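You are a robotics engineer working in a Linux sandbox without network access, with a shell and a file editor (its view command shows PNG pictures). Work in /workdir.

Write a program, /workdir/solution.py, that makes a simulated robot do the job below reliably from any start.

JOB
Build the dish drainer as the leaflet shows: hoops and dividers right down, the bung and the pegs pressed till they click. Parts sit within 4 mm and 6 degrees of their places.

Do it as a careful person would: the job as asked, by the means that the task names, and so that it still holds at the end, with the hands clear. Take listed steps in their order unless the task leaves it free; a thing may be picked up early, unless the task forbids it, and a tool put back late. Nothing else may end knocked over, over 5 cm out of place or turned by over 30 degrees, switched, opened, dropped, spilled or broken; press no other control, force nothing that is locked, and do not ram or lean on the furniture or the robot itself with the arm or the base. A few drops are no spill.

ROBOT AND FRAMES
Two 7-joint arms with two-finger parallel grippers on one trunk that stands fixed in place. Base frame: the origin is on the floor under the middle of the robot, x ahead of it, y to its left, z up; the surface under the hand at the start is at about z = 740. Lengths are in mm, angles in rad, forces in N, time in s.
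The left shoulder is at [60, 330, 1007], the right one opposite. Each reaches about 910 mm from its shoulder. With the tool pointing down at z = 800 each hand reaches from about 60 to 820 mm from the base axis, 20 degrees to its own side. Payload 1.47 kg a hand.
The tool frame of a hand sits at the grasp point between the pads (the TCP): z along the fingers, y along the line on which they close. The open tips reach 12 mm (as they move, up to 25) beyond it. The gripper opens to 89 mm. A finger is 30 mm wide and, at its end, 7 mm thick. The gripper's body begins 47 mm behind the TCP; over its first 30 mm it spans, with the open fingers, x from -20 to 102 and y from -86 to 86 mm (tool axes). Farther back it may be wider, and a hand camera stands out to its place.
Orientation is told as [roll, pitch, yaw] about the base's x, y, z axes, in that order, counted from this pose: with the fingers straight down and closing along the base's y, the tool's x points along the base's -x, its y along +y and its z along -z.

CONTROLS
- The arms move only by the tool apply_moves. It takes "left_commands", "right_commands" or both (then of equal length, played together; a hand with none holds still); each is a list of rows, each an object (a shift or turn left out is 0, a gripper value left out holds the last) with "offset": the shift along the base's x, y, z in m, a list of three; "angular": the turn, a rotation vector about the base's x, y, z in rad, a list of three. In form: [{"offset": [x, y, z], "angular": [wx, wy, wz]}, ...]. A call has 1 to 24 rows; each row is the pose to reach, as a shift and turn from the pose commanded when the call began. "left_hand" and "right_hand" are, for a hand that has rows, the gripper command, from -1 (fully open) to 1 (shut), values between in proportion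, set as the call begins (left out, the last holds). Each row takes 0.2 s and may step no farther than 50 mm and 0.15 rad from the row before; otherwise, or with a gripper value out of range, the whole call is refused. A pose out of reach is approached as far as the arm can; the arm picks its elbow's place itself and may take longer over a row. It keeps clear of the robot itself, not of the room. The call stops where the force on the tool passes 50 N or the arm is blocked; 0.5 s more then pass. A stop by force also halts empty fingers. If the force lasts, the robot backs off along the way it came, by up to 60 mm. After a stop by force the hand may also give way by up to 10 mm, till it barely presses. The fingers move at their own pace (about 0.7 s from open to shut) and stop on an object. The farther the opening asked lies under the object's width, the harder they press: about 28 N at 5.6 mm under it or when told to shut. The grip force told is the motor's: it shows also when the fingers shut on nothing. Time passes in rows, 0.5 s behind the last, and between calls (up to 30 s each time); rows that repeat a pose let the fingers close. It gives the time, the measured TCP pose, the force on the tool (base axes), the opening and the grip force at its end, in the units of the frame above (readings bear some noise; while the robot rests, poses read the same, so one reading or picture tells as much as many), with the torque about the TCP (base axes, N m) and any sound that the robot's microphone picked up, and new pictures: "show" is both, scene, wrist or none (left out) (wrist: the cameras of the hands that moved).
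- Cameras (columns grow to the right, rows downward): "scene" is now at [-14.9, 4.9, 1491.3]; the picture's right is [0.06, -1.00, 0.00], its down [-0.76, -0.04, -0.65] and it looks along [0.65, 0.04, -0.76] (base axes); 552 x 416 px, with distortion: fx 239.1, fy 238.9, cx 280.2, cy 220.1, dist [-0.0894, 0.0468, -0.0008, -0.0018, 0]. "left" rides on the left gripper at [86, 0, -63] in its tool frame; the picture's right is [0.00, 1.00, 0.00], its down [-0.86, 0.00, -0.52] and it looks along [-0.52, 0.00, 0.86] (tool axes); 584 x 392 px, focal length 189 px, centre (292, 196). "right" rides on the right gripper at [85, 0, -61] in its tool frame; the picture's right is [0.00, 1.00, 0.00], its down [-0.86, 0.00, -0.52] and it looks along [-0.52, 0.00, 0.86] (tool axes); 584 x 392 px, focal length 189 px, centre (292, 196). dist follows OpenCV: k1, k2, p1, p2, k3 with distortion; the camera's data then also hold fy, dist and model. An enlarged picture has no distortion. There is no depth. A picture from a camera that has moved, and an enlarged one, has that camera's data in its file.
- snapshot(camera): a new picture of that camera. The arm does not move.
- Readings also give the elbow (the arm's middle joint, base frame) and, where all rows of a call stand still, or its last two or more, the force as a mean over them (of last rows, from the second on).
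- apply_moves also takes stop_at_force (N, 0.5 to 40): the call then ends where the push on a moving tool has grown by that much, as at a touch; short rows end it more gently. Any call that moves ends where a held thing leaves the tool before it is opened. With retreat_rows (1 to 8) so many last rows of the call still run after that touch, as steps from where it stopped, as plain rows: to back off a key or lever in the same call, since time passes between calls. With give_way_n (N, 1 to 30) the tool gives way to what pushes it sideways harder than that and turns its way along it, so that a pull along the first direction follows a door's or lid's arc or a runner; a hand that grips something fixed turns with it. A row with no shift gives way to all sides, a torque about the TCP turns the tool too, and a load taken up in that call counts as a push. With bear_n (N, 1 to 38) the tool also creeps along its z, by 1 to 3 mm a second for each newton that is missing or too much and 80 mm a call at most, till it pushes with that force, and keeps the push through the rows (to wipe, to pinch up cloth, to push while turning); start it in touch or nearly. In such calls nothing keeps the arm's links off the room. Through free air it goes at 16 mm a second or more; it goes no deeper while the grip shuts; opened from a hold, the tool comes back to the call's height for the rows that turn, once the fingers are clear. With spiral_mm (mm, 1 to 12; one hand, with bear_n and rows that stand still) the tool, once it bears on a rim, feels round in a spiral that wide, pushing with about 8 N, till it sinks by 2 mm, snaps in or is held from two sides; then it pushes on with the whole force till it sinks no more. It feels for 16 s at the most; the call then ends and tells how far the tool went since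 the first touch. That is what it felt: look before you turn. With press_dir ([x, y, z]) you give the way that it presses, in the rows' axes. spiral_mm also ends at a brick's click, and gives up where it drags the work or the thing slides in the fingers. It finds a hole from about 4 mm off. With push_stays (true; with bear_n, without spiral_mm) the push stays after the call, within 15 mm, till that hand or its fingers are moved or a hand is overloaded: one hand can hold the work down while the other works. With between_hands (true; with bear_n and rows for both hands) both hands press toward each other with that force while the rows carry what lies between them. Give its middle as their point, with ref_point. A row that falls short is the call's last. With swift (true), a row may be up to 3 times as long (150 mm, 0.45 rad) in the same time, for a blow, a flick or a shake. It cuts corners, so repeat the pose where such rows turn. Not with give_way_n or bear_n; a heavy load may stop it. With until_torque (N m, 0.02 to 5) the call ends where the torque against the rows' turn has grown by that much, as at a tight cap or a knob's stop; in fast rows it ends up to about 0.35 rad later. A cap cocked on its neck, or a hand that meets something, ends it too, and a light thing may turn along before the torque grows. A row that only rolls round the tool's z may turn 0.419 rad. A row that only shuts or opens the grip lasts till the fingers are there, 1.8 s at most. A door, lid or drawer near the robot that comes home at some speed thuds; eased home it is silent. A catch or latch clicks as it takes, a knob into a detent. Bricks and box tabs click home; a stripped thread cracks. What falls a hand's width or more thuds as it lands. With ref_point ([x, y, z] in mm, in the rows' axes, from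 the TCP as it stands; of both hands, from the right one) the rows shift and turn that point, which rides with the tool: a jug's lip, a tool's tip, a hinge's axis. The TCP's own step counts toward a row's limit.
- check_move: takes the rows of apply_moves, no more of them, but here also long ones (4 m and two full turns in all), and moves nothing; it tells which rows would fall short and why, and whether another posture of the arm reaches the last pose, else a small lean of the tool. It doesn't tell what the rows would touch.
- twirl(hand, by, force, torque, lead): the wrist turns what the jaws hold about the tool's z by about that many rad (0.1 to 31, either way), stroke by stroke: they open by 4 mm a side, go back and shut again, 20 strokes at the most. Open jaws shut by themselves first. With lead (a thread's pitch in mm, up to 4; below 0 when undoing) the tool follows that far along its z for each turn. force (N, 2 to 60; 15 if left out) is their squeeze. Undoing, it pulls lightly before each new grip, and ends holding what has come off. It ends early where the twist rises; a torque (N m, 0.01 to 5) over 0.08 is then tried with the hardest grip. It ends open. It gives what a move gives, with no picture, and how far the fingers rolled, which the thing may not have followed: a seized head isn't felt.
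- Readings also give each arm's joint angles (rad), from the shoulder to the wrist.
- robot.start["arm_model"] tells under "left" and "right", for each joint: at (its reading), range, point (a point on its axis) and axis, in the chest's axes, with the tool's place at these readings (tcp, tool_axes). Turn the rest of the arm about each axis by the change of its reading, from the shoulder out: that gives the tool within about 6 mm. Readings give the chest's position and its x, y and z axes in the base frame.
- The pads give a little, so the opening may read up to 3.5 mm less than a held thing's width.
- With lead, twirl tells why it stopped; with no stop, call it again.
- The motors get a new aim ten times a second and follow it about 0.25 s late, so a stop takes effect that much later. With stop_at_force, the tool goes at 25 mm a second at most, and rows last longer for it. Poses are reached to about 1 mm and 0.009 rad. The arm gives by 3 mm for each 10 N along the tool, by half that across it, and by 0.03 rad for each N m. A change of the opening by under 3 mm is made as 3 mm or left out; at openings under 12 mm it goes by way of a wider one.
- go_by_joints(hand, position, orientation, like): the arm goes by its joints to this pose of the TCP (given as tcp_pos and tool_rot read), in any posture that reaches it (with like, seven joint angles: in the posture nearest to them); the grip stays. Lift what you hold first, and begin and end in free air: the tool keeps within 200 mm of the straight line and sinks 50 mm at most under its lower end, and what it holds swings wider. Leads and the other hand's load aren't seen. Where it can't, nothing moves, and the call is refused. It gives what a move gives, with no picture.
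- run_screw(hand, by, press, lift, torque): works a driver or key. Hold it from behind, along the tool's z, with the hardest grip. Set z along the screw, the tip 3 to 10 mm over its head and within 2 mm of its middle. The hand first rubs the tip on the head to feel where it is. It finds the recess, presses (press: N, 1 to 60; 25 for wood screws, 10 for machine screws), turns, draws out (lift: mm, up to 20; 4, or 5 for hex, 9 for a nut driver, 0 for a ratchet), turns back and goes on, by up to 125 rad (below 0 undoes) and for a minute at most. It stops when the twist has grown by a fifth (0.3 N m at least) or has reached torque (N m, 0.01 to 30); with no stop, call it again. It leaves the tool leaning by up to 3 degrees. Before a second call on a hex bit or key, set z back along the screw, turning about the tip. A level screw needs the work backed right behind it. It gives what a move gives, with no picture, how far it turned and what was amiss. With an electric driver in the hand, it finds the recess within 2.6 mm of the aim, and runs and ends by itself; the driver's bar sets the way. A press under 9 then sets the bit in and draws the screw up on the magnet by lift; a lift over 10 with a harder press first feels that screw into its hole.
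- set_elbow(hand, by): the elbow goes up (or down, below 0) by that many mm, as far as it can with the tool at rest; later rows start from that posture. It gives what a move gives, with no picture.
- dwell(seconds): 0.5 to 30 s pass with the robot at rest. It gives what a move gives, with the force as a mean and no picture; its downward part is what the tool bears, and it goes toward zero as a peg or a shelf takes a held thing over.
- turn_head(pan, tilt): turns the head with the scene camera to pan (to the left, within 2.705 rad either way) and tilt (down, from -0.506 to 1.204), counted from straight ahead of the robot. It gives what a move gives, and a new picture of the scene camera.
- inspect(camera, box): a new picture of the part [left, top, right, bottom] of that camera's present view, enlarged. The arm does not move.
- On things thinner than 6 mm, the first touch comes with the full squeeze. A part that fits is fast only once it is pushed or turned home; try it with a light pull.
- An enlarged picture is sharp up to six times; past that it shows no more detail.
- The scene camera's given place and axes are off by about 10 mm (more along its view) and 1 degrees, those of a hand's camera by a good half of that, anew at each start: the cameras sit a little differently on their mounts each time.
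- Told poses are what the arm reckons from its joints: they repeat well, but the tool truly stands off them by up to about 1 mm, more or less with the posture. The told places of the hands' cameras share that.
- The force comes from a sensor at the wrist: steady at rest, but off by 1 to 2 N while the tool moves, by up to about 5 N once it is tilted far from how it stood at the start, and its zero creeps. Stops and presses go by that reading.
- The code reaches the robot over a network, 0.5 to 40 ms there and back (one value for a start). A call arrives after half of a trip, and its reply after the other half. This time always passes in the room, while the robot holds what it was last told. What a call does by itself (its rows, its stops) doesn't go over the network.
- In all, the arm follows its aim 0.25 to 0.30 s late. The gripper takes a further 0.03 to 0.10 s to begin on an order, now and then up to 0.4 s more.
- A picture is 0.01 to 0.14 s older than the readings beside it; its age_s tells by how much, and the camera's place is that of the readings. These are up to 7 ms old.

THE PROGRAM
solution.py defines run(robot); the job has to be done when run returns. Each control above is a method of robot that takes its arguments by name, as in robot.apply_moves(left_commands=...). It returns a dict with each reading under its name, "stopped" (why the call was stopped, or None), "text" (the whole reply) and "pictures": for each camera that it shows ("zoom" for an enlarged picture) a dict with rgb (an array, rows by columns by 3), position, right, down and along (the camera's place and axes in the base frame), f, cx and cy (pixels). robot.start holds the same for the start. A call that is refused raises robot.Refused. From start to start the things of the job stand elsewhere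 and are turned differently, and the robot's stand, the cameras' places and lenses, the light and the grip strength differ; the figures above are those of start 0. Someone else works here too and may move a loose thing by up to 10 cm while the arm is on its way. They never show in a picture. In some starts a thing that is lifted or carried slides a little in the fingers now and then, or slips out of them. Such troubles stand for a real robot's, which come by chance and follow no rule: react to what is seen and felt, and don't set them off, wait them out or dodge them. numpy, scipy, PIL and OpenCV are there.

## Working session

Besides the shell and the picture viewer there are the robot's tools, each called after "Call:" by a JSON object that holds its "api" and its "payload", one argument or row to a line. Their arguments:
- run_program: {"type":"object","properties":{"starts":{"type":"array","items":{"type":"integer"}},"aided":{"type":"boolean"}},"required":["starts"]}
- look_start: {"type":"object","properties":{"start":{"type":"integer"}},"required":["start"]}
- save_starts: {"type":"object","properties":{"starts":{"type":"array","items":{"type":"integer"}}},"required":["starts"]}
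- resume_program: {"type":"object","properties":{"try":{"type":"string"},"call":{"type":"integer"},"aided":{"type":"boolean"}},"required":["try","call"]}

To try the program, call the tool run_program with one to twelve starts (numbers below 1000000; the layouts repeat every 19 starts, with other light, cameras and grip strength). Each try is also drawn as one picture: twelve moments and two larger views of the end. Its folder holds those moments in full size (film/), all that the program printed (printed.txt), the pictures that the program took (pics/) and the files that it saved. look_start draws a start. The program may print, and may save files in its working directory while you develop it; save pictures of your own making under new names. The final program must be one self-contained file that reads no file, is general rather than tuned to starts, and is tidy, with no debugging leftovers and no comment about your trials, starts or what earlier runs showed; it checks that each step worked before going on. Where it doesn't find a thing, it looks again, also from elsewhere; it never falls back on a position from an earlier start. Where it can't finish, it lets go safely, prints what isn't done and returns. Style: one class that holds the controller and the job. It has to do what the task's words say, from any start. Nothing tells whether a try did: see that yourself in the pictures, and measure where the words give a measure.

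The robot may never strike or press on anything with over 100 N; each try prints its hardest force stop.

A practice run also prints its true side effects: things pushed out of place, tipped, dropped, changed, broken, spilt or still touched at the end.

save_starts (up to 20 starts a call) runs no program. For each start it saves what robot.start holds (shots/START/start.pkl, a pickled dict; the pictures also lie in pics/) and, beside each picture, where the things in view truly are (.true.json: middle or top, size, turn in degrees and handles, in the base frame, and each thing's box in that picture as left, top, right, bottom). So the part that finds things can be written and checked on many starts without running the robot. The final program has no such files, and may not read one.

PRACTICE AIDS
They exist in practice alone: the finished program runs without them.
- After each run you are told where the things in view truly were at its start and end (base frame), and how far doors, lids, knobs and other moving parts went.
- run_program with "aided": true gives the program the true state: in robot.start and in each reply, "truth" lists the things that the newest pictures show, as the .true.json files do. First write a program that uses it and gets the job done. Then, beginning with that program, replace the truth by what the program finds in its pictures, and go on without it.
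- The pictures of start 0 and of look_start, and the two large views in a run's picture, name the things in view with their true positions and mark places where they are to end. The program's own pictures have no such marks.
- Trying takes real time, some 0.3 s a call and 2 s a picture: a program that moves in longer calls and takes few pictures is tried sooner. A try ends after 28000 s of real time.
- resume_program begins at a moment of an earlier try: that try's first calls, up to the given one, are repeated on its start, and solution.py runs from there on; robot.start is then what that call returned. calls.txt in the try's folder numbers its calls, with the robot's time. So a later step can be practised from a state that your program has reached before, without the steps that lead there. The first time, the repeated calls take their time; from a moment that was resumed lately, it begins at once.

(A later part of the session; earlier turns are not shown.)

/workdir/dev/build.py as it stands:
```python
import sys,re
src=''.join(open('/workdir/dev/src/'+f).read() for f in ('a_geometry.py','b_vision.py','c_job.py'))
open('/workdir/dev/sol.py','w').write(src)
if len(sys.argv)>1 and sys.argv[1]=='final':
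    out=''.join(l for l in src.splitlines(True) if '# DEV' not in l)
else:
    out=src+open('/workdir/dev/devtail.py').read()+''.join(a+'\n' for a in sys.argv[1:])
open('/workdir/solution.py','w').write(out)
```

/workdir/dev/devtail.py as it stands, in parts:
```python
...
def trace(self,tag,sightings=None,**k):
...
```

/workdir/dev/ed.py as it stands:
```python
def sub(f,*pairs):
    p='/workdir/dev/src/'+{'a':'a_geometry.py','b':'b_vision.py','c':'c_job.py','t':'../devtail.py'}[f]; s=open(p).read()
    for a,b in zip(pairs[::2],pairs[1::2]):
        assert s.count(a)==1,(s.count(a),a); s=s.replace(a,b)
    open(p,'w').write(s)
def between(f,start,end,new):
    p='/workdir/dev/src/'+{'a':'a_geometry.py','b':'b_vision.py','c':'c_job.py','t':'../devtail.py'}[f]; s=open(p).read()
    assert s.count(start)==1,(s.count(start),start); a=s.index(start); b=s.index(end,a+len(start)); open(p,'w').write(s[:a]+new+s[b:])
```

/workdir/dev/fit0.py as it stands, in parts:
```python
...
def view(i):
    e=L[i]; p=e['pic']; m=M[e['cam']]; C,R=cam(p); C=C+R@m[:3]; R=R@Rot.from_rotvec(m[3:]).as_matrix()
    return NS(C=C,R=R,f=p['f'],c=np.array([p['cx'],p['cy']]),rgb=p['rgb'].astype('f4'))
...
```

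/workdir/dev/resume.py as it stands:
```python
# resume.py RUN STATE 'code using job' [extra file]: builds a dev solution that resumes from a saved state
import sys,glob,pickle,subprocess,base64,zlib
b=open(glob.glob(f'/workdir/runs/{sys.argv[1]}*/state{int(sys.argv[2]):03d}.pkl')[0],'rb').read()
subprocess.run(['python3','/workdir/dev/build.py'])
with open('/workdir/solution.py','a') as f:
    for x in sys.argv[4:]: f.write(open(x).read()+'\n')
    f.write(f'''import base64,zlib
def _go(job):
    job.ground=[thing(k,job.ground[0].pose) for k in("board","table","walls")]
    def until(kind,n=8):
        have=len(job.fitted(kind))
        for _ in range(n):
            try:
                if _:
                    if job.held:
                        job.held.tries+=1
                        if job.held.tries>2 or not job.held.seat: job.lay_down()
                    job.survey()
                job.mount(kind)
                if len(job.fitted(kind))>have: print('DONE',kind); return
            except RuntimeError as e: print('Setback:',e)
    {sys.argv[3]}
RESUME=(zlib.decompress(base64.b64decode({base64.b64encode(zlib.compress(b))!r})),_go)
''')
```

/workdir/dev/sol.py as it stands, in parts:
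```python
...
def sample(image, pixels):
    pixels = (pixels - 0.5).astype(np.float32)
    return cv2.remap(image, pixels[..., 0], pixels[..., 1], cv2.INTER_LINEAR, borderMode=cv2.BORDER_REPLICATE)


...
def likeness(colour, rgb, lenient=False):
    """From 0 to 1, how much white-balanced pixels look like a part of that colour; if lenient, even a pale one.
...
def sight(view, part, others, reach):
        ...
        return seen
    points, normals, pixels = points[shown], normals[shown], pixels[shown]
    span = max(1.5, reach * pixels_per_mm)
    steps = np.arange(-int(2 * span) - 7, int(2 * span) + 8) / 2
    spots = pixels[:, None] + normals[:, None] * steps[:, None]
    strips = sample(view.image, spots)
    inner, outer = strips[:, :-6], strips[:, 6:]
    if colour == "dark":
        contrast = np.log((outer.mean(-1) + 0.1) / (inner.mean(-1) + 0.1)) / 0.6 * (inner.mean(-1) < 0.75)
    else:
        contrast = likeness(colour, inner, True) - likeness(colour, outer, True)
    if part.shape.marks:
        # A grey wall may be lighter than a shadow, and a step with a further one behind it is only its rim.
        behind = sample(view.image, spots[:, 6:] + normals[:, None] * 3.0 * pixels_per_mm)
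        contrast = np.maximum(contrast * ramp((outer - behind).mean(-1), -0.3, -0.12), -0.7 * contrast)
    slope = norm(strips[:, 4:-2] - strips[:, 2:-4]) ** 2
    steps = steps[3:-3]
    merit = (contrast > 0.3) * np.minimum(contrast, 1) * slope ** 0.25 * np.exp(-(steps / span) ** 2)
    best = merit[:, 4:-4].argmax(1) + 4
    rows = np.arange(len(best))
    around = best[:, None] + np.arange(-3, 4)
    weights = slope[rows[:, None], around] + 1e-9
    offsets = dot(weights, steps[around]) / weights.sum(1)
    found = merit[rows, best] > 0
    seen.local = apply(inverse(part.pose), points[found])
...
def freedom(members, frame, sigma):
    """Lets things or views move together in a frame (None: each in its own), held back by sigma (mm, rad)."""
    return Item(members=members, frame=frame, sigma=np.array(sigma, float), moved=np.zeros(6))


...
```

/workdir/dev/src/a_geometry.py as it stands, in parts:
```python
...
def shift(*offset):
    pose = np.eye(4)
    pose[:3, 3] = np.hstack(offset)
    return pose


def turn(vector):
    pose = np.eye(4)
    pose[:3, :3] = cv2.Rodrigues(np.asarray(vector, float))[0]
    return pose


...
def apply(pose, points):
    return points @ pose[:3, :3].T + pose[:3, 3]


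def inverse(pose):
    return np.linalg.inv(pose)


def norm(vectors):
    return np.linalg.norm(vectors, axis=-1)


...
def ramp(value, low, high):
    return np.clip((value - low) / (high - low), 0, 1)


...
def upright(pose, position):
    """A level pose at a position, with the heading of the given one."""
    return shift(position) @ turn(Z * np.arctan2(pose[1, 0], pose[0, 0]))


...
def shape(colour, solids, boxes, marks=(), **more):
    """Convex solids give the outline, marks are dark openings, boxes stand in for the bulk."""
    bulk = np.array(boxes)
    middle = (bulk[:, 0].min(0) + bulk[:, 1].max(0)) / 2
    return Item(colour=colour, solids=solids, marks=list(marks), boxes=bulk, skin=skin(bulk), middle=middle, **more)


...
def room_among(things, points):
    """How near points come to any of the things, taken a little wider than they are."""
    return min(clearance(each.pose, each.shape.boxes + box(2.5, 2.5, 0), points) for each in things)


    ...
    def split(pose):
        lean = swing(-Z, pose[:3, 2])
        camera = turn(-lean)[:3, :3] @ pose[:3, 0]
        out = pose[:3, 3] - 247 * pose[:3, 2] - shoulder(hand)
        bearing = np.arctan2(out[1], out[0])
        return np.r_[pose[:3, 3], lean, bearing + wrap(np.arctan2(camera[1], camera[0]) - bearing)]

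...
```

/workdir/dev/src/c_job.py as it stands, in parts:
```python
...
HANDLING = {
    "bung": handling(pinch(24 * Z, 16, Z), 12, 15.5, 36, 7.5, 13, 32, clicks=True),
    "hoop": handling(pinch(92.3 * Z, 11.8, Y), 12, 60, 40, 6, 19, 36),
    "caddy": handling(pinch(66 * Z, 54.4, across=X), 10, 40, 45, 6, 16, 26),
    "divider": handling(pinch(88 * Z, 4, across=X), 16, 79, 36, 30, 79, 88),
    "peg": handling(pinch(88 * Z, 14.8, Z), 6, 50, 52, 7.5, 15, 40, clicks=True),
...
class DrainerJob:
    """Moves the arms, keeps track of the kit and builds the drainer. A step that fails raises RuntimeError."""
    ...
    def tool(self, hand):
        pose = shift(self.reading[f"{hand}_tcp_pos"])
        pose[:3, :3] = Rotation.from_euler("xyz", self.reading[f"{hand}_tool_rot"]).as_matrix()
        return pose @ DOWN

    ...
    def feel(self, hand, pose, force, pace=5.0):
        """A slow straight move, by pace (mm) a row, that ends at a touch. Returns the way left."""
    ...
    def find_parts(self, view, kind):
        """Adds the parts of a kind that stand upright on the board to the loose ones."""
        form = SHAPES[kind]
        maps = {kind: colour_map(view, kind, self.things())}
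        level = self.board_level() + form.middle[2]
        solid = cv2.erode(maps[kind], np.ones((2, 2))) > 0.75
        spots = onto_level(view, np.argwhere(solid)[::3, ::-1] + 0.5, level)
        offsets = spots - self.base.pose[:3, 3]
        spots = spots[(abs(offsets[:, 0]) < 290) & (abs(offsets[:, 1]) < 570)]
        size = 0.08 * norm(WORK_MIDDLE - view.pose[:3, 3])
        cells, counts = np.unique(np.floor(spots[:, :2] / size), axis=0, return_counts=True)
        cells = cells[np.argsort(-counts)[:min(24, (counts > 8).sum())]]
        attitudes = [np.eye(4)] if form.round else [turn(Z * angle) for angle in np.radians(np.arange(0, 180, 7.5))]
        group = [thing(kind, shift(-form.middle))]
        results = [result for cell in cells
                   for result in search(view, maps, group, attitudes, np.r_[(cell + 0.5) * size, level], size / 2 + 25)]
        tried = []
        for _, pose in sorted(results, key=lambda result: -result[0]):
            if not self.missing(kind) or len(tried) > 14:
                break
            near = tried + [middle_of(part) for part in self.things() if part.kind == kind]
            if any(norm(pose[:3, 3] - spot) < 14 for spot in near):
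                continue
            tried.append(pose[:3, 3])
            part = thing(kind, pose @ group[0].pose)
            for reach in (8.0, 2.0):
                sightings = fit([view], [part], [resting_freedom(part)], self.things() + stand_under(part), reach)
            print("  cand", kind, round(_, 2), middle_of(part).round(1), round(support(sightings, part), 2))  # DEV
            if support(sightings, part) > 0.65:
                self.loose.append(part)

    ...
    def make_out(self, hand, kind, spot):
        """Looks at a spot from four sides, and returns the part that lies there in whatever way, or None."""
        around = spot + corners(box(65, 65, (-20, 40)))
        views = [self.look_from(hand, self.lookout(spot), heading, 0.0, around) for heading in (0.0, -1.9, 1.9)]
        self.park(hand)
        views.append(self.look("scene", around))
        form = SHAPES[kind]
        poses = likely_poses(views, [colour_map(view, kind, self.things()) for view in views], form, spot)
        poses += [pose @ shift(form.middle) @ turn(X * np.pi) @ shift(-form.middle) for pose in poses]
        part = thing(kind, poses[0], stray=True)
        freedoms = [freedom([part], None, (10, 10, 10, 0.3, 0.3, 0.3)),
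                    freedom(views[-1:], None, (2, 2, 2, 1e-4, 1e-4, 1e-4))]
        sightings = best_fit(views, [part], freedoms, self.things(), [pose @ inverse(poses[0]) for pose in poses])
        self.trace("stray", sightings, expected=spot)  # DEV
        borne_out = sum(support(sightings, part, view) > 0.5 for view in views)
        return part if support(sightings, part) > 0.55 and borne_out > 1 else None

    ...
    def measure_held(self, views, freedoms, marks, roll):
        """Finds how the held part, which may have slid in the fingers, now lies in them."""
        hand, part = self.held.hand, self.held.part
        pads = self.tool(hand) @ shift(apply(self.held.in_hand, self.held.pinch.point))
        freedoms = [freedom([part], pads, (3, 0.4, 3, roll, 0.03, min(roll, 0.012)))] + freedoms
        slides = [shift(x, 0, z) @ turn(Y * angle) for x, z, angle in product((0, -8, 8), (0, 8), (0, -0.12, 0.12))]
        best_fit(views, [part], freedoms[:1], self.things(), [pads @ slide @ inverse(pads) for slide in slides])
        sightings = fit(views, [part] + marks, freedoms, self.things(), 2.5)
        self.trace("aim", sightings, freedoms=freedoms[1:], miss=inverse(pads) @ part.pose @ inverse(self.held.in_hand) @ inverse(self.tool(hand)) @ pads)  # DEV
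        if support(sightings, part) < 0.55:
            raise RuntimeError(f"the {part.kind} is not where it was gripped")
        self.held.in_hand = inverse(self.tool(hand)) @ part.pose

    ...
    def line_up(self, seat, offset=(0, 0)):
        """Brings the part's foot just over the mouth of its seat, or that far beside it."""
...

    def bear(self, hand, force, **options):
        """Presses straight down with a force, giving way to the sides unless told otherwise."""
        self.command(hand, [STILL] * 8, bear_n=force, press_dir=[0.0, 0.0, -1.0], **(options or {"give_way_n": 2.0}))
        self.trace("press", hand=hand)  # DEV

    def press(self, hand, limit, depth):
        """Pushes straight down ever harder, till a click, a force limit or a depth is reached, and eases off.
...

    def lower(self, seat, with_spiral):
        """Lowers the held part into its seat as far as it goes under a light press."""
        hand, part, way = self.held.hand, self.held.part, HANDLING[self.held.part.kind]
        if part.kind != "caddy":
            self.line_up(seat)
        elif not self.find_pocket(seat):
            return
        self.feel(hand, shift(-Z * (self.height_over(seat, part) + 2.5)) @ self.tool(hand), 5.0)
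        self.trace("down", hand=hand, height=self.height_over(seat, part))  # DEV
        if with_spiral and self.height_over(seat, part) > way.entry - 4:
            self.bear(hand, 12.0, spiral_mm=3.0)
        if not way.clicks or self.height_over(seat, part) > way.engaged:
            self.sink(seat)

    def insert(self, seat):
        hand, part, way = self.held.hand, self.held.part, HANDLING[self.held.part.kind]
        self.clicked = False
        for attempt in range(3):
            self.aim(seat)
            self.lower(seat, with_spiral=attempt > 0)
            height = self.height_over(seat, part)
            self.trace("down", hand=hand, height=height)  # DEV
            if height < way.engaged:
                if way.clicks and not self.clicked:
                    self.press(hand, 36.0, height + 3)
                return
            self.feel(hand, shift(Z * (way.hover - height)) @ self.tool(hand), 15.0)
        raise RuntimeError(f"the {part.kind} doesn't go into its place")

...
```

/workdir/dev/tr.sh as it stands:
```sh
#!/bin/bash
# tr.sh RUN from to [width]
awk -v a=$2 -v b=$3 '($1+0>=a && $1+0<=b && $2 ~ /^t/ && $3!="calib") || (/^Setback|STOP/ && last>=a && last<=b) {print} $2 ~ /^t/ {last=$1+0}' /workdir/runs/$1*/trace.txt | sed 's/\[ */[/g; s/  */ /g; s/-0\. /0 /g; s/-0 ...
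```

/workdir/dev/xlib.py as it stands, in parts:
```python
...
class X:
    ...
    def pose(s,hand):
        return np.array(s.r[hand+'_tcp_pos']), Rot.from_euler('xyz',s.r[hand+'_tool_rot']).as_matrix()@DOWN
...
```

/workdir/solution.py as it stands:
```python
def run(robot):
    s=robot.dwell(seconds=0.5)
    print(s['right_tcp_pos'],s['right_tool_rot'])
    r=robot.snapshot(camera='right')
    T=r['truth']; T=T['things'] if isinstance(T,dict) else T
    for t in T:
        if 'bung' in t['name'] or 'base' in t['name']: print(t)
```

View /tmp/m.jpg

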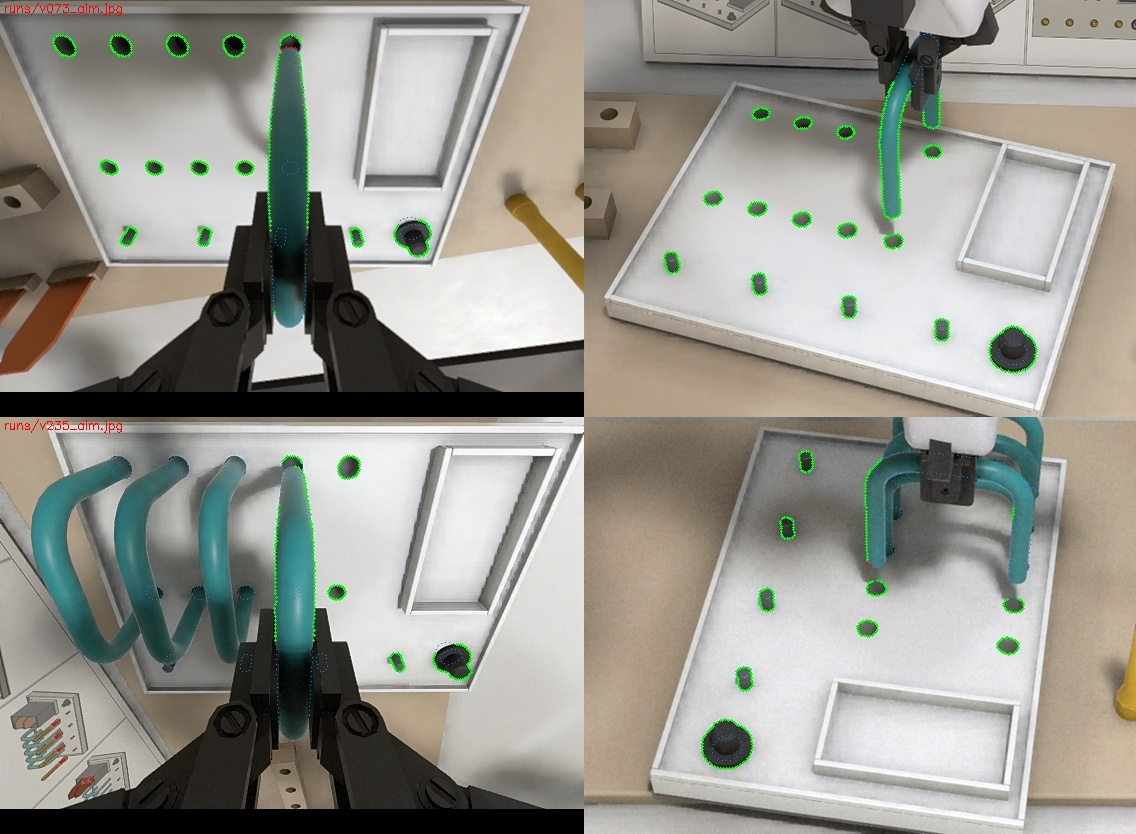

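```bash
cd /workdir/dev; python3 build.py; for r in 027_start54 021_start38 027_start53 027_start55 027_start70 021_start39; do python3 t_aim.py $r 31 bung 44 2>&1 | cut -c1-200; done
python3 - <<'E'
from ed import *
sub('b','''        contrast = np.log((outer.mean(-1) + 0.1) / (inner.mean(-1) + 0.1)) / 0.6 * (inner.mean(-1) < 0.75)
    else:
        contrast = likeness(colour, inner, True) - likeness(colour, outer, True)
    if part.shape.marks:
        # A grey wall may be lighter than a shadow, and a step with a further one behind it is only its rim.
        behind = sample(view.image, spots[:, 6:] + normals[:, None] * 3.0 * pixels_per_mm)
        contrast = np.maximum(contrast * ramp((outer - behind).mean(-1), -0.3, -0.12), -0.7 * contrast)
''','''        contrast = np.log((outer.mean(-1) + 0.1) / (inner.mean(-1) + 0.1)) / 0.6 * (inner.mean(-1) < 0.75)
    else:
        contrast = likeness(colour, inner, True) - likeness(colour, outer, True)
    if part.kind in ("bung", "caddy"):
        # A step with a further one behind it is only a rim, and the caddy's wall may be lighter than a shadow.
        behind = sample(view.image, spots[:, 6:] + normals[:, None] * 3.0 * pixels_per_mm)
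        outermost = contrast * ramp((outer - behind).mean(-1), -0.3, -0.12)
        contrast = np.maximum(outermost, -0.7 * contrast * (part.kind == "caddy"))
''')
E
python3 build.py; echo; for r in 027_start54 021_start38 027_start53 027_start55 027_start70 021_start39; do python3 t_aim.py $r 31 bung 44 2>&1 | cut -c1-200; done; cat t_stray.py t_strayset.py t_survey.py
```

```text
44 t75 aim r:bun 22/25 r:bas 33/35 s:bun 12/12 s:bas 79/79 [-0.5 -0.6 -0.1][ 0.  0. -0.] [-0.5 -0.4  0.2] miss [ 2.1 -0.1  1.5] [-0.1 -1.   0. ]
   part in seat [ 0.2 -0.9 30. ]
44 t70 aim r:bun 19/20 r:bas 37/39 s:bun 9/9 s:bas 59/61 [-0.3 -0.2 -0.1][0. 0. 0.] [-0.  -0.2  0.1] miss [ 1.6  0.1 -1.6] [-0.2 -1.3  0.1]
   part in seat [ 0.8 -0.7 33.7]
44 t71 aim r:bun 12/16 r:bas 40/41 s:bun 13/14 s:bas 308/308 [-0.1  0.  -0. ][-0.  0.  0.] [-0.  0. -0.] miss [ 0.3 -0.1 -0.4] [ 0.3 -2.4 -0.3]
   part in seat [-0.9 -0.1 32.3]
44 t75 aim r:bun 18/20 r:bas 37/38 s:bun 14/14 s:bas 264/264 [ 0.4  0.1 -0. ][0. 0. 0.] [ 0.5 -0.   0.1] miss [-0.4 -0.1  0. ] [ 0.4  0.5 -0.1]
   part in seat [-0.3  0.5 31.5]
44 t74 aim r:bun 20/20 r:bas 36/36 s:bun 14/14 s:bas 249/249 [-0.4  0.3 -0. ][0. 0. 0.] [-0.3 -0.2  0.1] miss [-0.3 -0.   0.3] [ 0.6  0.9 -0.2]
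   part in seat [-0.1  0.2 32. ]
Traceback (most recent call last):
  File "/workdir/dev/t_aim.py", line 10, in <module>
    g=max(int(w[0]) for w in L if len(w)>2 and w[2]=='grip' and int(w[0])<int(sys.argv[4]))
ValueError: max() iterable argument is empty

44 t75 aim r:bun 22/25 r:bas 33/35 s:bun 13/13 s:bas 79/79 [-0.5 -0.6 -0.1][ 0.  0. -0.] [-0.5 -0.4  0.2] miss [ 2.1 -0.   1.5] [-0.1 -1.   0. ]
   part in seat [ 0.2 -0.9 30. ]
44 t70 aim r:bun 20/20 r:bas 37/39 s:bun 11/11 s:bas 58/60 [-0.3 -0.2 -0.1][0. 0. 0.] [-0.1 -0.2  0.1] miss [ 1.5 -0.  -1.5] [-0.2 -1.4  0.1]
   part in seat [ 0.8 -0.6 33.7]
44 t71 aim r:bun 12/16 r:bas 40/41 s:bun 13/14 s:bas 308/308 [-0.1  0.  -0. ][-0.  0.  0.] [-0.  0. -0.] miss [ 0.3 -0.1 -0.4] [ 0.3 -2.4 -0.3]
   part in seat [-0.9 -0.1 32.3]
44 t75 aim r:bun 18/20 r:bas 37/38 s:bun 14/14 s:bas 264/264 [ 0.4  0.1 -0. ][0. 0. 0.] [ 0.5 -0.   0.1] miss [-0.3 -0.1 -0. ] [ 0.4  0.5 -0.1]
   part in seat [-0.3  0.5 31.5]
44 t74 aim r:bun 20/20 r:bas 36/36 s:bun 14/14 s:bas 249/249 [-0.4  0.3 -0. ][0. 0. 0.] [-0.3 -0.2  0.1] miss [-0.2 -0.   0.3] [ 0.6  0.6 -0.2]
   part in seat [-0.1  0.2 32. ]
Traceback (most recent call last):
  File "/workdir/dev/t_aim.py", line 10, in <module>
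    g=max(int(w[0]) for w in L if len(w)>2 and w[2]=='grip' and int(w[0])<int(sys.argv[4]))
ValueError: max() iterable argument is empty
exec(open('/workdir/dev/replay.py').read().split("if __name__")[0])
cases=pickle.load(open('/tmp/strayset.pkl','rb'))
for k,c in enumerate(cases):
    if sys.argv[1:] and str(k) not in sys.argv[1:]: continue
    for v in c.views: v.image=v.image.astype('f4')
    for q in c.things: q.shape=SHAPES[q.kind]
    j=DrainerJob.__new__(DrainerJob); j.things=lambda:c.things; it=iter(c.views); j.look_from=lambda *a:next(it); j.look=lambda *a:next(it); j.park=lambda *a:None; j.board_level=lambda:752.; j.ground=c.ground
    R=[]; j.trace=lambda tag,S,**kw:R.append(S); t0=time.time()
    part=j.make_out('left',c.kind,c.spot); S=R[0]; p=S[0].part
    cv2.imwrite(f'/tmp/v/s{k}.jpg',overlay(S))
    print(k,c.run,c.n,c.kind,'OK ' if part else 'NONE',(middle_of(p)-c.true),'tilt %.0f/%.0f'%(np.degrees(np.arccos(p.pose[2,2])),c.tilt),' '.join(f'{agreeing(s)}/{s.shown}' for s in S),'%.0fs'%(time.time()-t0))
# collects the views of every make_out in aided tapes, with the truth
exec(open('/workdir/dev/replay.py').read().split("if __name__")[0])
import re
cases=[]
for d in sorted(glob.glob('/workdir/runs/0[2-9]*_*')):
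    run=os.path.basename(d)
    if not os.path.exists(d+'/tape.pkl'): continue
    L=[l for l in open(d+'/trace.txt')]; st=None; seen=set(); j=None
    for l in L:
        w=l.split()
        if len(w)>2 and w[2]=='locate': st=int(w[0])
        if len(w)>3 and w[2]=='stray' and 'TRUE' in l:
            n=int(w[0]); kind=[k for k in HANDLING if k.startswith(w[3][2:])][0]
            f=lambda key:np.array(re.search(key+r' \[([^\]]*)\]',l).group(1).split(),float)
            spot=f('at')-f(' d'); true=f('TRUE')
            if norm((spot-true)[:2])>130 or (kind,tuple(true//5)) in seen: continue
            seen.add((kind,tuple(true//5)))
            j=job_at(run,st); t=j.robot
            ns=[m for m in range(n,0,-1) if t.log[m][0]=='inspect'][:4][::-1]; views=[]
            for m in ns:
                q=m
                while t.log[q][0]=='inspect': q-=1
                j.reading=t.unpack(t.log[q][2]); views.append(j.view_of(t.log[m][1]['camera'],t.unpack(t.log[m][2])['pictures']['zoom']))
            for v in views: v.image=v.image.astype('f2')
            cases.append(Item(run=run,n=n,kind=kind,views=views,things=j.things(),true=true,tilt=float(l.split()[-1]),spot=spot,ground=j.ground))
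pickle.dump(cases,open('/tmp/strayset.pkl','wb')); print(len(cases))
import sys,time,pickle,glob
sys.path.insert(0,'/workdir/dev')
exec(open('/workdir/solution.py').read())
print=_print if '-v' in sys.argv else print
from pano import panos
from truth import truth
import xlib
for h in SIDE:
    for k in range(3):
        T=tool_pose((600,100*k,850),0.9*k-.3,0.3*k); q,e=joint_angles(h,T); t,R=xlib.fk(h,q[0])[:2]
        if e[0]: assert norm(t-T[:3,3])<1 and abs(R-T[:3,:3]).max()<0.01,(h,k,t,q)
for s,p in panos().items():
    if len(sys.argv)>1 and sys.argv[1]!='-v' and str(s) not in sys.argv: continue
    L=pickle.load(open(glob.glob(f'/workdir/runs/00[89]_start{s}')[0]+'/log.pkl','rb'))
    job=DrainerJob(Item(start=dict(L[0]['r'],pictures={}))); job.park=lambda *a:0; job.overview=lambda:job.view_of('scene',p)
    t0=time.time(); job.find_base(job.overview()); t1=time.time()
    T=truth(s%19); b=T['base'][0]
    d=shift(b['centre'][:2],774)@turn(Z*np.radians(b['yaw']))@inverse(job.base.pose)
    job.survey(); t2=time.time()
    err=[(q.kind[0],round(float(min(norm(apply(d,middle_of(q))-t['centre']) for t in T[q.kind])))) for q in job.loose]
    _print(s,'base',job.base.pose[:2,3]-b['centre'][:2],round(np.degrees(turn_between(np.eye(4),d))[2],1),f'{t1-t0:.1f}s {t2-t1:.1f}s',len(err),' '.join(f'{a}{b}' for a,b in err))
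```

```bash
cd /workdir/dev; python3 - <<'E'
import cv2,numpy as np
o=[]
for f in ('027_start71/v062_stray.jpg','027_start56/v123_stray.jpg'):
    im=cv2.imread('../runs/'+f); row=[]
    for k in range(4):
        t=im[:392,584*k:584*(k+1)]
        g=(t[...,1]>200)&(t[...,2]<90)|(t[...,0]>220)&(t[...,2]<70)
        c=np.argwhere(g).mean(0).astype(int) if g.any() else np.array([196,276])
        c=np.clip(c,60,np.array(t.shape[:2])-60)
        row.append(cv2.resize(t[c[0]-60:c[0]+60,c[1]-60:c[1]+60],None,fx=4,fy=4,interpolation=cv2.INTER_CUBIC))
    o.append(np.hstack(row))
cv2.imwrite('/tmp/m.jpg',((np.vstack(o)/255)**0.7*255).astype('u1'))
E
```

```text
(no output)
```

View /tmp/m.jpg

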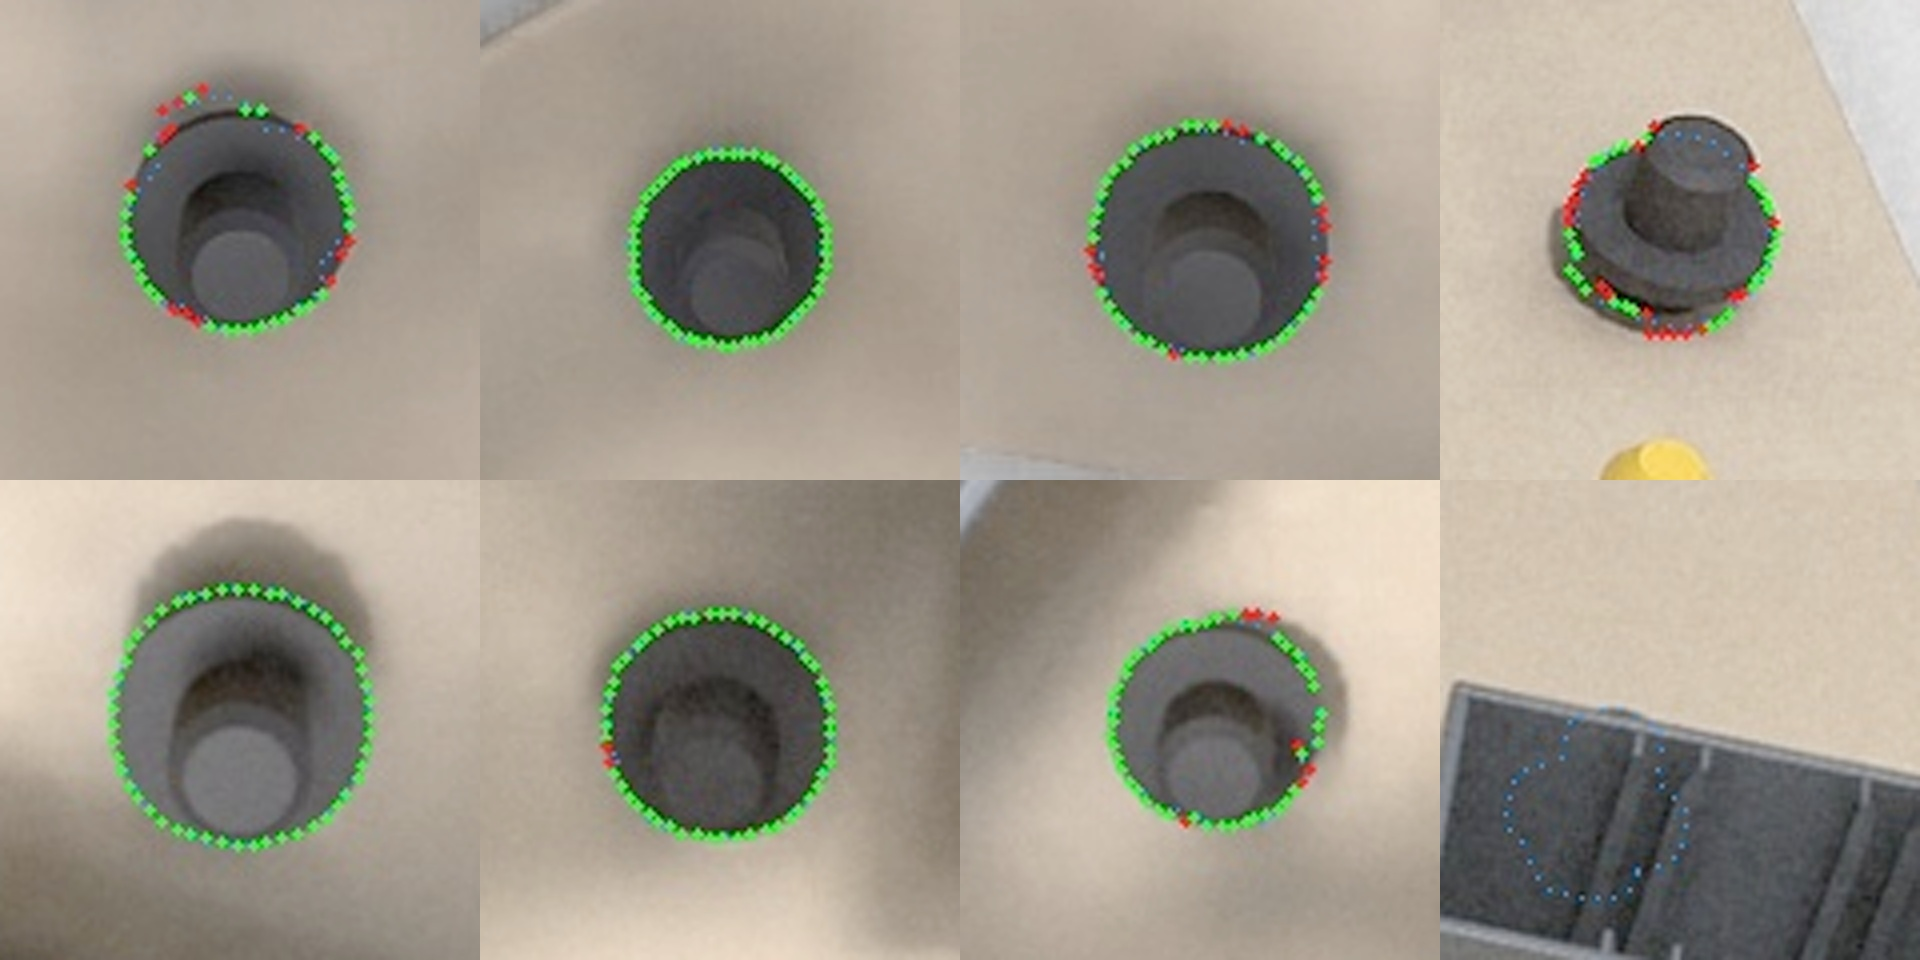

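```bash
cd /workdir/dev; python3 - <<'E'
from ed import *
sub('c','''        poses += [pose @ shift(form.middle) @ turn(X * np.pi) @ shift(-form.middle) for pose in poses]
''','''        poses += [pose @ shift(form.middle) @ turn(X * np.pi) @ shift(-form.middle) for pose in poses]
        poses.insert(0, upright(poses[0], apply(poses[0], form.middle) - form.middle))
''',
'''15.5, 36, 7.5, 13, 32, clicks=True)''','''15.5, 36, 8.3, 13, 44, clicks=True)''',
'''        freedoms = [freedom([part], pads, (3, 0.4, 3, roll, 0.03, min(roll, 0.012)))] + freedoms
        slides = [shift(x, 0, z) @ turn(Y * angle) for x, z, angle in product((0, -8, 8), (0, 8), (0, -0.12, 0.12))]
''','''        freedoms = [freedom([part], pads, (1.5, 0.4, 4, roll, 0.03, min(roll, 0.012)))] + freedoms
        slides = [shift(x, 0, z) @ turn(Y * angle / 64) for x, z, angle in product((0, -8, 8), repeat=3)]
''',
'''    def bear(self, hand, force''','''    def gauge(self, seat):
        """Touches the deck beside the drain. That tells what the hand's camera can't: how far off the bung is held."""
        hand, part = self.held.hand, self.held.part
        self.line_up(seat, (0, 22))
        self.feel(hand, shift(-9 * Z) @ self.tool(hand), 4.0, pace=1.0)
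        ray = (part.pose - self.tool(hand) @ self.mounts[hand])[:3, 3]
        error = np.clip(apply(inverse(self.base.pose), part.pose[:3, 3])[2], -3, 3)
        self.trace("gauge", hand=hand, height=error)  # DEV
        part.pose = shift(error * ray / max(-ray[2], 60)) @ part.pose
        self.held.in_hand = inverse(self.tool(hand)) @ part.pose

    def bear(self, hand, force''',
'''    def lower(self, seat, with_spiral):
        """Lowers the held part into its seat as far as it goes under a light press."""
        hand, part, way = self.held.hand, self.held.part, HANDLING[self.held.part.kind]
        if part.kind''','''    def lower(self, seat, again):
        """Lowers the held part into its seat as far as it goes under a light press; with more care if tried again."""
        hand, part, way = self.held.hand, self.held.part, HANDLING[self.held.part.kind]
        if again and part.kind == "bung":
            self.gauge(seat)
        if part.kind''',
'''        if with_spiral and self.height_over''','''        if again and part.kind != "bung" and self.height_over''',
'''self.lower(seat, with_spiral=attempt > 0)''','''self.lower(seat, again=attempt > 0)''',
'''        offsets = spots - self.base.pose[:3, 3]
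        spots = spots[(abs(offsets[:, 0]) < 290) & (abs(offsets[:, 1]) < 570)]
''','''        spots = spots[(abs(spots - self.base.pose[:3, 3])[:, :2] < (290, 570)).all(1)]
''',
'''            if any(norm(pose[:3, 3] - spot) < 14 for spot in near):
                continue
''','''            if any(norm(pose[:3, 3] - spot) < 14 for spot in near) or room_among([self.base], pose[None, :3, 3]) < 1:
                continue
''')
s=open('t_strayset.py').read()
s=s.replace("and 'TRUE' in l:",":").replace("true=f('TRUE')","true=f('TRUE') if 'TRUE' in l else f('at')").replace("tilt=float(l.split()[-1])","tilt=float(l.split()[-1]) if 'TRUE' in l else -1")
open('t_strayset.py','w').write(s)
E
python3 build.py; python3 t_strayset.py; mkdir -p /tmp/v; python3 t_stray.py
```

```text
52
0 021_start40 174 hoop OK  [-0.  0. -0.] tilt 103/-1 149/151 148/148 150/157 162/164 2s
1 022_start47 55 bung OK  [-0.1  0.4  0.2] tilt 1/0 46/54 51/51 43/53 37/59 2s
2 022_start47 235 hoop OK  [-0.3 -0.6 -0.6] tilt 0/0 150/161 185/186 126/155 180/181 3s
3 022_start47 285 caddy OK  [0.2 0.6 0.3] tilt 0/0 180/232 193/272 234/265 257/266 3s
4 022_start47 405 divider OK  [0.4 0.1 0.1] tilt 84/84 115/135 127/128 129/135 126/130 2s
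5 022_start47 955 peg OK  [0.1 0.3 0.7] tilt 92/92 123/124 118/120 122/122 126/126 2s
6 022_start47 1059 peg OK  [-0.1 -0.4  0.8] tilt 1/1 52/62 79/79 89/99 61/61 2s
7 022_start48 63 bung OK  [-0.7 -0.6 -0.4] tilt 117/117 55/62 60/61 47/55 35/53 2s
8 022_start48 176 bung OK  [-0.4 -0.  -0.4] tilt 117/117 58/61 66/66 52/54 47/64 2s
9 022_start48 284 hoop OK  [-0.6  0.4 -1.5] tilt 0/0 140/167 184/188 166/231 221/222 3s
10 022_start48 499 divider OK  [-0.   0.4 -0.2] tilt 103/102 136/141 128/134 138/141 116/121 2s
11 022_start48 600 peg OK  [-0.1 -0.4 -0.4] tilt 73/73 120/120 129/129 117/117 122/122 2s
12 022_start48 674 peg OK  [-0.6  0.1 -1.4] tilt 99/99 115/115 130/130 127/127 137/137 2s
13 022_start49 63 bung OK  [ 0.4 -0.2 -0.4] tilt 0/0 47/54 47/51 42/53 31/44 2s
14 022_start49 170 hoop OK  [ 0.5 -0.5 -1.7] tilt 0/0 151/165 142/143 179/221 209/209 3s
15 022_start50 63 bung OK  [ 0.3  0.  -0.5] tilt 117/117 50/60 0/0 51/58 42/55 2s
16 022_start50 234 hoop OK  [ 0.1  0.4 -0.1] tilt 90/90 270/273 159/176 277/281 229/233 2s
17 022_start50 346 caddy OK  [-0.2 -0.6  0.4] tilt 90/90 268/269 196/209 174/217 228/228 2s
18 022_start50 377 caddy OK  [-0.7 -0.2  0.3] tilt 90/90 218/222 175/189 135/188 173/193 3s
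19 022_start50 467 divider OK  [ 0.6 -0.1 -0.1] tilt 77/77 92/95 89/91 86/87 107/111 2s
20 022_start50 535 peg OK  [ 0.2 -0.2  0.1] tilt 0/0 57/62 76/76 77/78 95/95 2s
21 022_start50 625 peg OK  [ 0.1 -0.3 -0.2] tilt 0/0 58/63 75/75 78/78 101/101 2s
22 023_start48 63 bung OK  [-0.2  0.2 -0.5] tilt 117/117 53/62 62/63 48/54 47/56 3s
23 023_start48 139 hoop OK  [-0.3  1.5 -1.1] tilt 90/90 283/286 275/287 279/289 274/277 2s
24 023_start48 296 caddy OK  [-0.3  0.1 -0.8] tilt 0/0 143/148 67/79 117/133 207/216 3s
25 023_start48 460 divider OK  [-0.6  0.7 -1.7] tilt 90/91 117/129 132/133 126/136 144/146 3s
26 023_start48 541 peg OK  [-0.7 -0.3 -0.9] tilt 72/72 112/112 126/126 116/116 122/122 2s
27 023_start48 615 peg OK  [-0.3 -0.4 -0.8] tilt 0/0 55/65 76/76 81/81 98/98 2s
28 023_start49 63 bung OK  [ 0.3 -0.2  0.1] tilt 117/117 49/52 55/57 57/63 59/64 2s
29 023_start49 184 hoop OK  [ 0.1  0.1 -1.1] tilt 0/0 152/168 141/146 186/221 209/210 3s
30 023_start49 345 peg OK  [-0.3 -0.3  0.5] tilt 0/0 36/57 90/90 100/100 95/95 2s
31 023_start49 403 peg OK  [-0.1 -0.   0.7] tilt 0/0 27/54 90/90 99/101 96/96 2s
32 023_start51 665 bung OK  [-0.4  0.6 -1.7] tilt 0/0 49/52 51/51 26/51 39/57 2s
33 023_start51 799 hoop OK  [0.7 1.3 0.5] tilt 90/90 285/289 285/285 288/290 243/243 2s
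34 023_start51 872 hoop OK  [-0.7 -0.8 -1.5] tilt 87/86 272/276 245/296 267/292 291/294 2s
35 023_start51 1074 caddy NONE [ -77.4  181.4 -137.8] tilt 167/1 0/0 0/0 0/0 84/134 4s
36 023_start51 1284 divider OK  [ 0.8 -0.2 -0.6] tilt 90/90 136/140 137/140 137/139 118/120 2s
37 023_start51 1518 peg OK  [-0.3  0.9 -0.9] tilt 0/0 18/67 70/77 76/80 92/92 2s
38 023_start51 1580 peg OK  [-0.5  0.6 -1.5] tilt 0/0 21/42 80/82 64/64 50/50 2s
39 024_start48 26 divider OK  [-0.3  0.4 -1.8] tilt 90/90 110/118 120/123 118/125 144/146 2s
40 025_start48 27 divider OK  [-0.5  0.7 -1.2] tilt 90/91 126/130 132/134 128/137 144/146 3s
41 026_start48 27 divider OK  [-0.2  0.2 -1.4] tilt 90/90 102/111 105/106 100/117 130/131 2s
42 026_start48 53 divider OK  [-0.4  0.9 -1. ] tilt 90/90 137/140 136/139 137/141 138/142 2s
43 027_start54 178 bung OK  [-0. -0.  0.] tilt 44/-1 53/61 50/58 49/57 42/51 2s
44 027_start54 407 divider OK  [-0.  0.  0.] tilt 3/-1 53/53 62/62 63/63 83/83 2s
45 027_start56 80 bung NONE [  60.5  225.7 -123.3] tilt 0/-1 0/0 0/0 0/0 0/0 3s
46 027_start56 108 bung NONE [121.9 -67.5 161.3] tilt 0/-1 0/0 0/0 0/0 0/22 3s
47 027_start56 123 bung OK  [-0.4 -0.1  1.3] tilt 3/-1 46/51 54/54 44/52 0/0 2s
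48 027_start56 343 divider OK  [-0. -0.  0.] tilt 2/-1 58/59 59/59 58/58 79/80 2s
49 027_start71 62 bung OK  [-1.2 -0.4  5.7] tilt 0/-1 51/51 51/51 51/51 47/57 2s
50 027_start71 108 bung OK  [-0.   0.1 -0. ] tilt 56/-1 61/61 57/57 59/59 51/57 2s
51 027_start71 321 divider OK  [ 0.1 -0.   0. ] tilt 0/-1 54/56 65/65 59/59 76/76 2s
```

```bash
cd /workdir/dev; cat > /tmp/x_g.py <<'E'
_lower=DrainerJob.lower
DrainerJob.lower=lambda self,seat,again:_lower(self,seat,True)
E
python3 resume.py 027_start54 31 'until("bung",3)' /tmp/x_g.py
```

```text
(no output)
```

Call:
{"api": "resume_program", "payload": {
  "try": "027_start54",
  "call": 31
}}

```text
start 54: the program ran to its end; ended at 97 s after 36 calls; force stops 0; side effects: none; picture: runs/030_start54/film.png
truly, at the start (base frame, mm): drainer base middle [575.0, 45.0, 769.0], turned 178.0 degrees; plate hoop middle [680.0, 260.0, 802.0], turned -90.0 degrees; plate hoop middle [680.0, 303.0, 802.0], turned -90.0 degrees; plate hoop middle [680.0, 346.0, 802.0], turned -90.0 degrees; plate hoop middle [680.0, 389.0, 802.0], turned -90.0 degrees; plate hoop middle [680.0, 432.0, 802.0], turned -90.0 degrees; flatware caddy middle [719.0, -200.0, 792.0], turned 131.0 degrees; caddy divider middle [525.0, 285.0, 800.0], turned -90.0 degrees; caddy divider middle [525.0, 365.0, 800.0], turned -90.0 degrees; glass peg middle [510.0, -145.0, 803.0], turned -90.0 degrees; glass peg middle [510.0, -203.0, 803.0], turned -90.0 degrees; glass peg middle [510.0, -261.0, 803.0], turned -90.0 degrees; glass peg middle [510.0, -319.0, 803.0], turned -90.0 degrees; drain bung middle [591.0, -230.0, 767.0], turned -152.0 degrees; beige kit board middle [610.0, 55.0, 758.0], turned -90.0 degrees
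truly, at the end (base frame, mm): drainer base middle [575.0, 45.0, 769.0], turned 178.0 degrees; plate hoop middle [680.0, 260.0, 802.0], turned -90.0 degrees; plate hoop middle [680.0, 303.0, 802.0], turned -90.0 degrees; plate hoop middle [680.0, 346.0, 802.0], turned -90.0 degrees; plate hoop middle [680.0, 389.0, 802.0], turned -90.0 degrees; plate hoop middle [680.0, 432.0, 802.0], turned -90.0 degrees; flatware caddy middle [719.0, -200.0, 792.0], turned 131.0 degrees; caddy divider middle [525.0, 285.0, 800.0], turned -90.0 degrees; caddy divider middle [525.0, 365.0, 800.0], turned -90.0 degrees; glass peg middle [510.0, -145.0, 803.0], turned -90.0 degrees; glass peg middle [510.0, -203.0, 803.0], turned -90.0 degrees; glass peg middle [510.0, -261.0, 803.0], turned -90.0 degrees; glass peg middle [510.0, -319.0, 803.0], turned -90.0 degrees; drain bung middle [456.0, 120.0, 779.0], turned -81.0 degrees; beige kit board middle [610.0, 55.0, 758.0], turned -90.0 degrees; dish drainer leaflet middle [894.0, 87.0, 873.0], turned -90.0 degrees
DONE bung
calls 36 real 72 cpu 3
```

```bash
cd /workdir/dev; bash tr.sh 030_start54 0 100 200; python3 - <<'E'
import cv2,glob
import numpy as np
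im=cv2.imread(sorted(glob.glob('../runs/030_start54/v*_aim.jpg'))[0])
cv2.imwrite('/tmp/m.jpg',((cv2.resize(im,None,fx=1.6,fy=1.6,interpolation=cv2.INTER_CUBIC)/255)**0.6*255).astype('u1'))
E
```

```text
1 t57 plan bung right tilt 0 cost 17 q4 1.95 q7 1.4
6 t64 look r:bun 51/51 s:bun 25/27 at [591.9 -229.7 766.9] d [-0.2 -0.4 -0.4] up [0 0 100.]
9 t67 grip p [591.4 -229.6 791.5] F [-0.1 0.5 1.6] gap 15.1 g 28.4 
14 t74 aim r:bun 24/24 r:bas 42/43 s:bun 17/17 s:bas 118/118 [-0.5 -0.7 0 ][0. 0. 0] [-0.7 -0.4 0.3] miss [0.3 -0.3 3.1] [0 -0.2 0.2]
15 t76 line miss [-0.7 0.8 0 ] [0. 0. 0.]
16 t77 line miss [0.7 -0.4 0 ] [0. 0. 0.]
18 t80 gauge h -0.1 p [455.5 99.2 816.6] F [0.5 0.5 1.2] gap 15.6 g 28.1 
19 t81 line miss [0.4 0.3 0 ] [0. 0. 0.]
20 t82 down h 8.3 p [455.4 120.2 814.9] F [0.2 0.3 1.3] gap 15.6 g 27.6 
21 t85 press p [455.3 120.2 813.1] F [-0.9 -2.2 10.5] gap 15.6 g 27.6 
22 t87 press p [455.2 120. 813.4] F [2.1 2.2 1.8] gap 15.6 g 27.9 
22 t87 down h 6.8 p [455.2 120. 813.4] F [2.1 2.2 1.8] gap 15.6 g 27.9 
23 t88 press miss [0. 0. -2.5] [0. 0. 0.] p [455.2 120. 813.4] F [1.1 1.1 5.2] gap 15.6 g 28.2 
24 t88 press miss [0. 0. -5.] [0. 0. 0.] p [455.3 120.1 813.3] F [-0.7 -0.8 9.8] gap 15.6 g 28.3 
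25 t89 press miss [-1. -1.1 -7.9] [0.2 -0.2 0. ] p [455.2 120. 812.9] F [-0.1 -0.7 12. ] gap 15.6 g 27.7 
26 t90 press miss [-2.2 -2.5 -11.6] [0.3 -0.4 0. ] p [455. 119.9 812.6] F [-0.1 -0.4 16.6] gap 15.6 g 28.2 
27 t90 press miss [-3.3 -3.9 -15.2] [0.2 0.1 0. ] p [455.5 119.8 811.6] F [1.9 2.1 18.4] gap 15.6 g 27.5 
28 t91 press miss [-4.6 -4.9 -19.3] [-0.2 -0.1 0 ] p [455.3 120.1 811.2] F [2.3 2.7 22.4] gap 15.6 g 28.0 
29 t92 press miss [-5.7 -6.1 -23.4] [-0.4 0. 0 ] p [455.2 120.3 810.4] F [2.1 2. 27.6] gap 15.6 g 28.1 
30 t93 press miss [-6.8 -7.5 -27.4] [0. 0.4 0. ] p [454.5 119.8 806.8] F [6.6 6.7 20.7] gap 15.6 g 27.9 
31 t94 press miss [-7. -8.2 -32.9] [-0.3 0.4 0 ] p [455.2 120.3 803.9] F [3.9 3.4 29.3] gap 15.6 g 28.1 snap
32 t95 press miss [0. 0.3 -9.5] [-0.2 0.4 0 ] p [455.2 120.2 803.8] F [2.6 3. 1.6] gap 15.6 g 28.2 
36 t97 check r:bun 51/51 r:bas 0/0 s:bun 47/47 s:bas 69/69 miss [0. -0.1 -0.1] [-0.1 -0.2 0. ]
```

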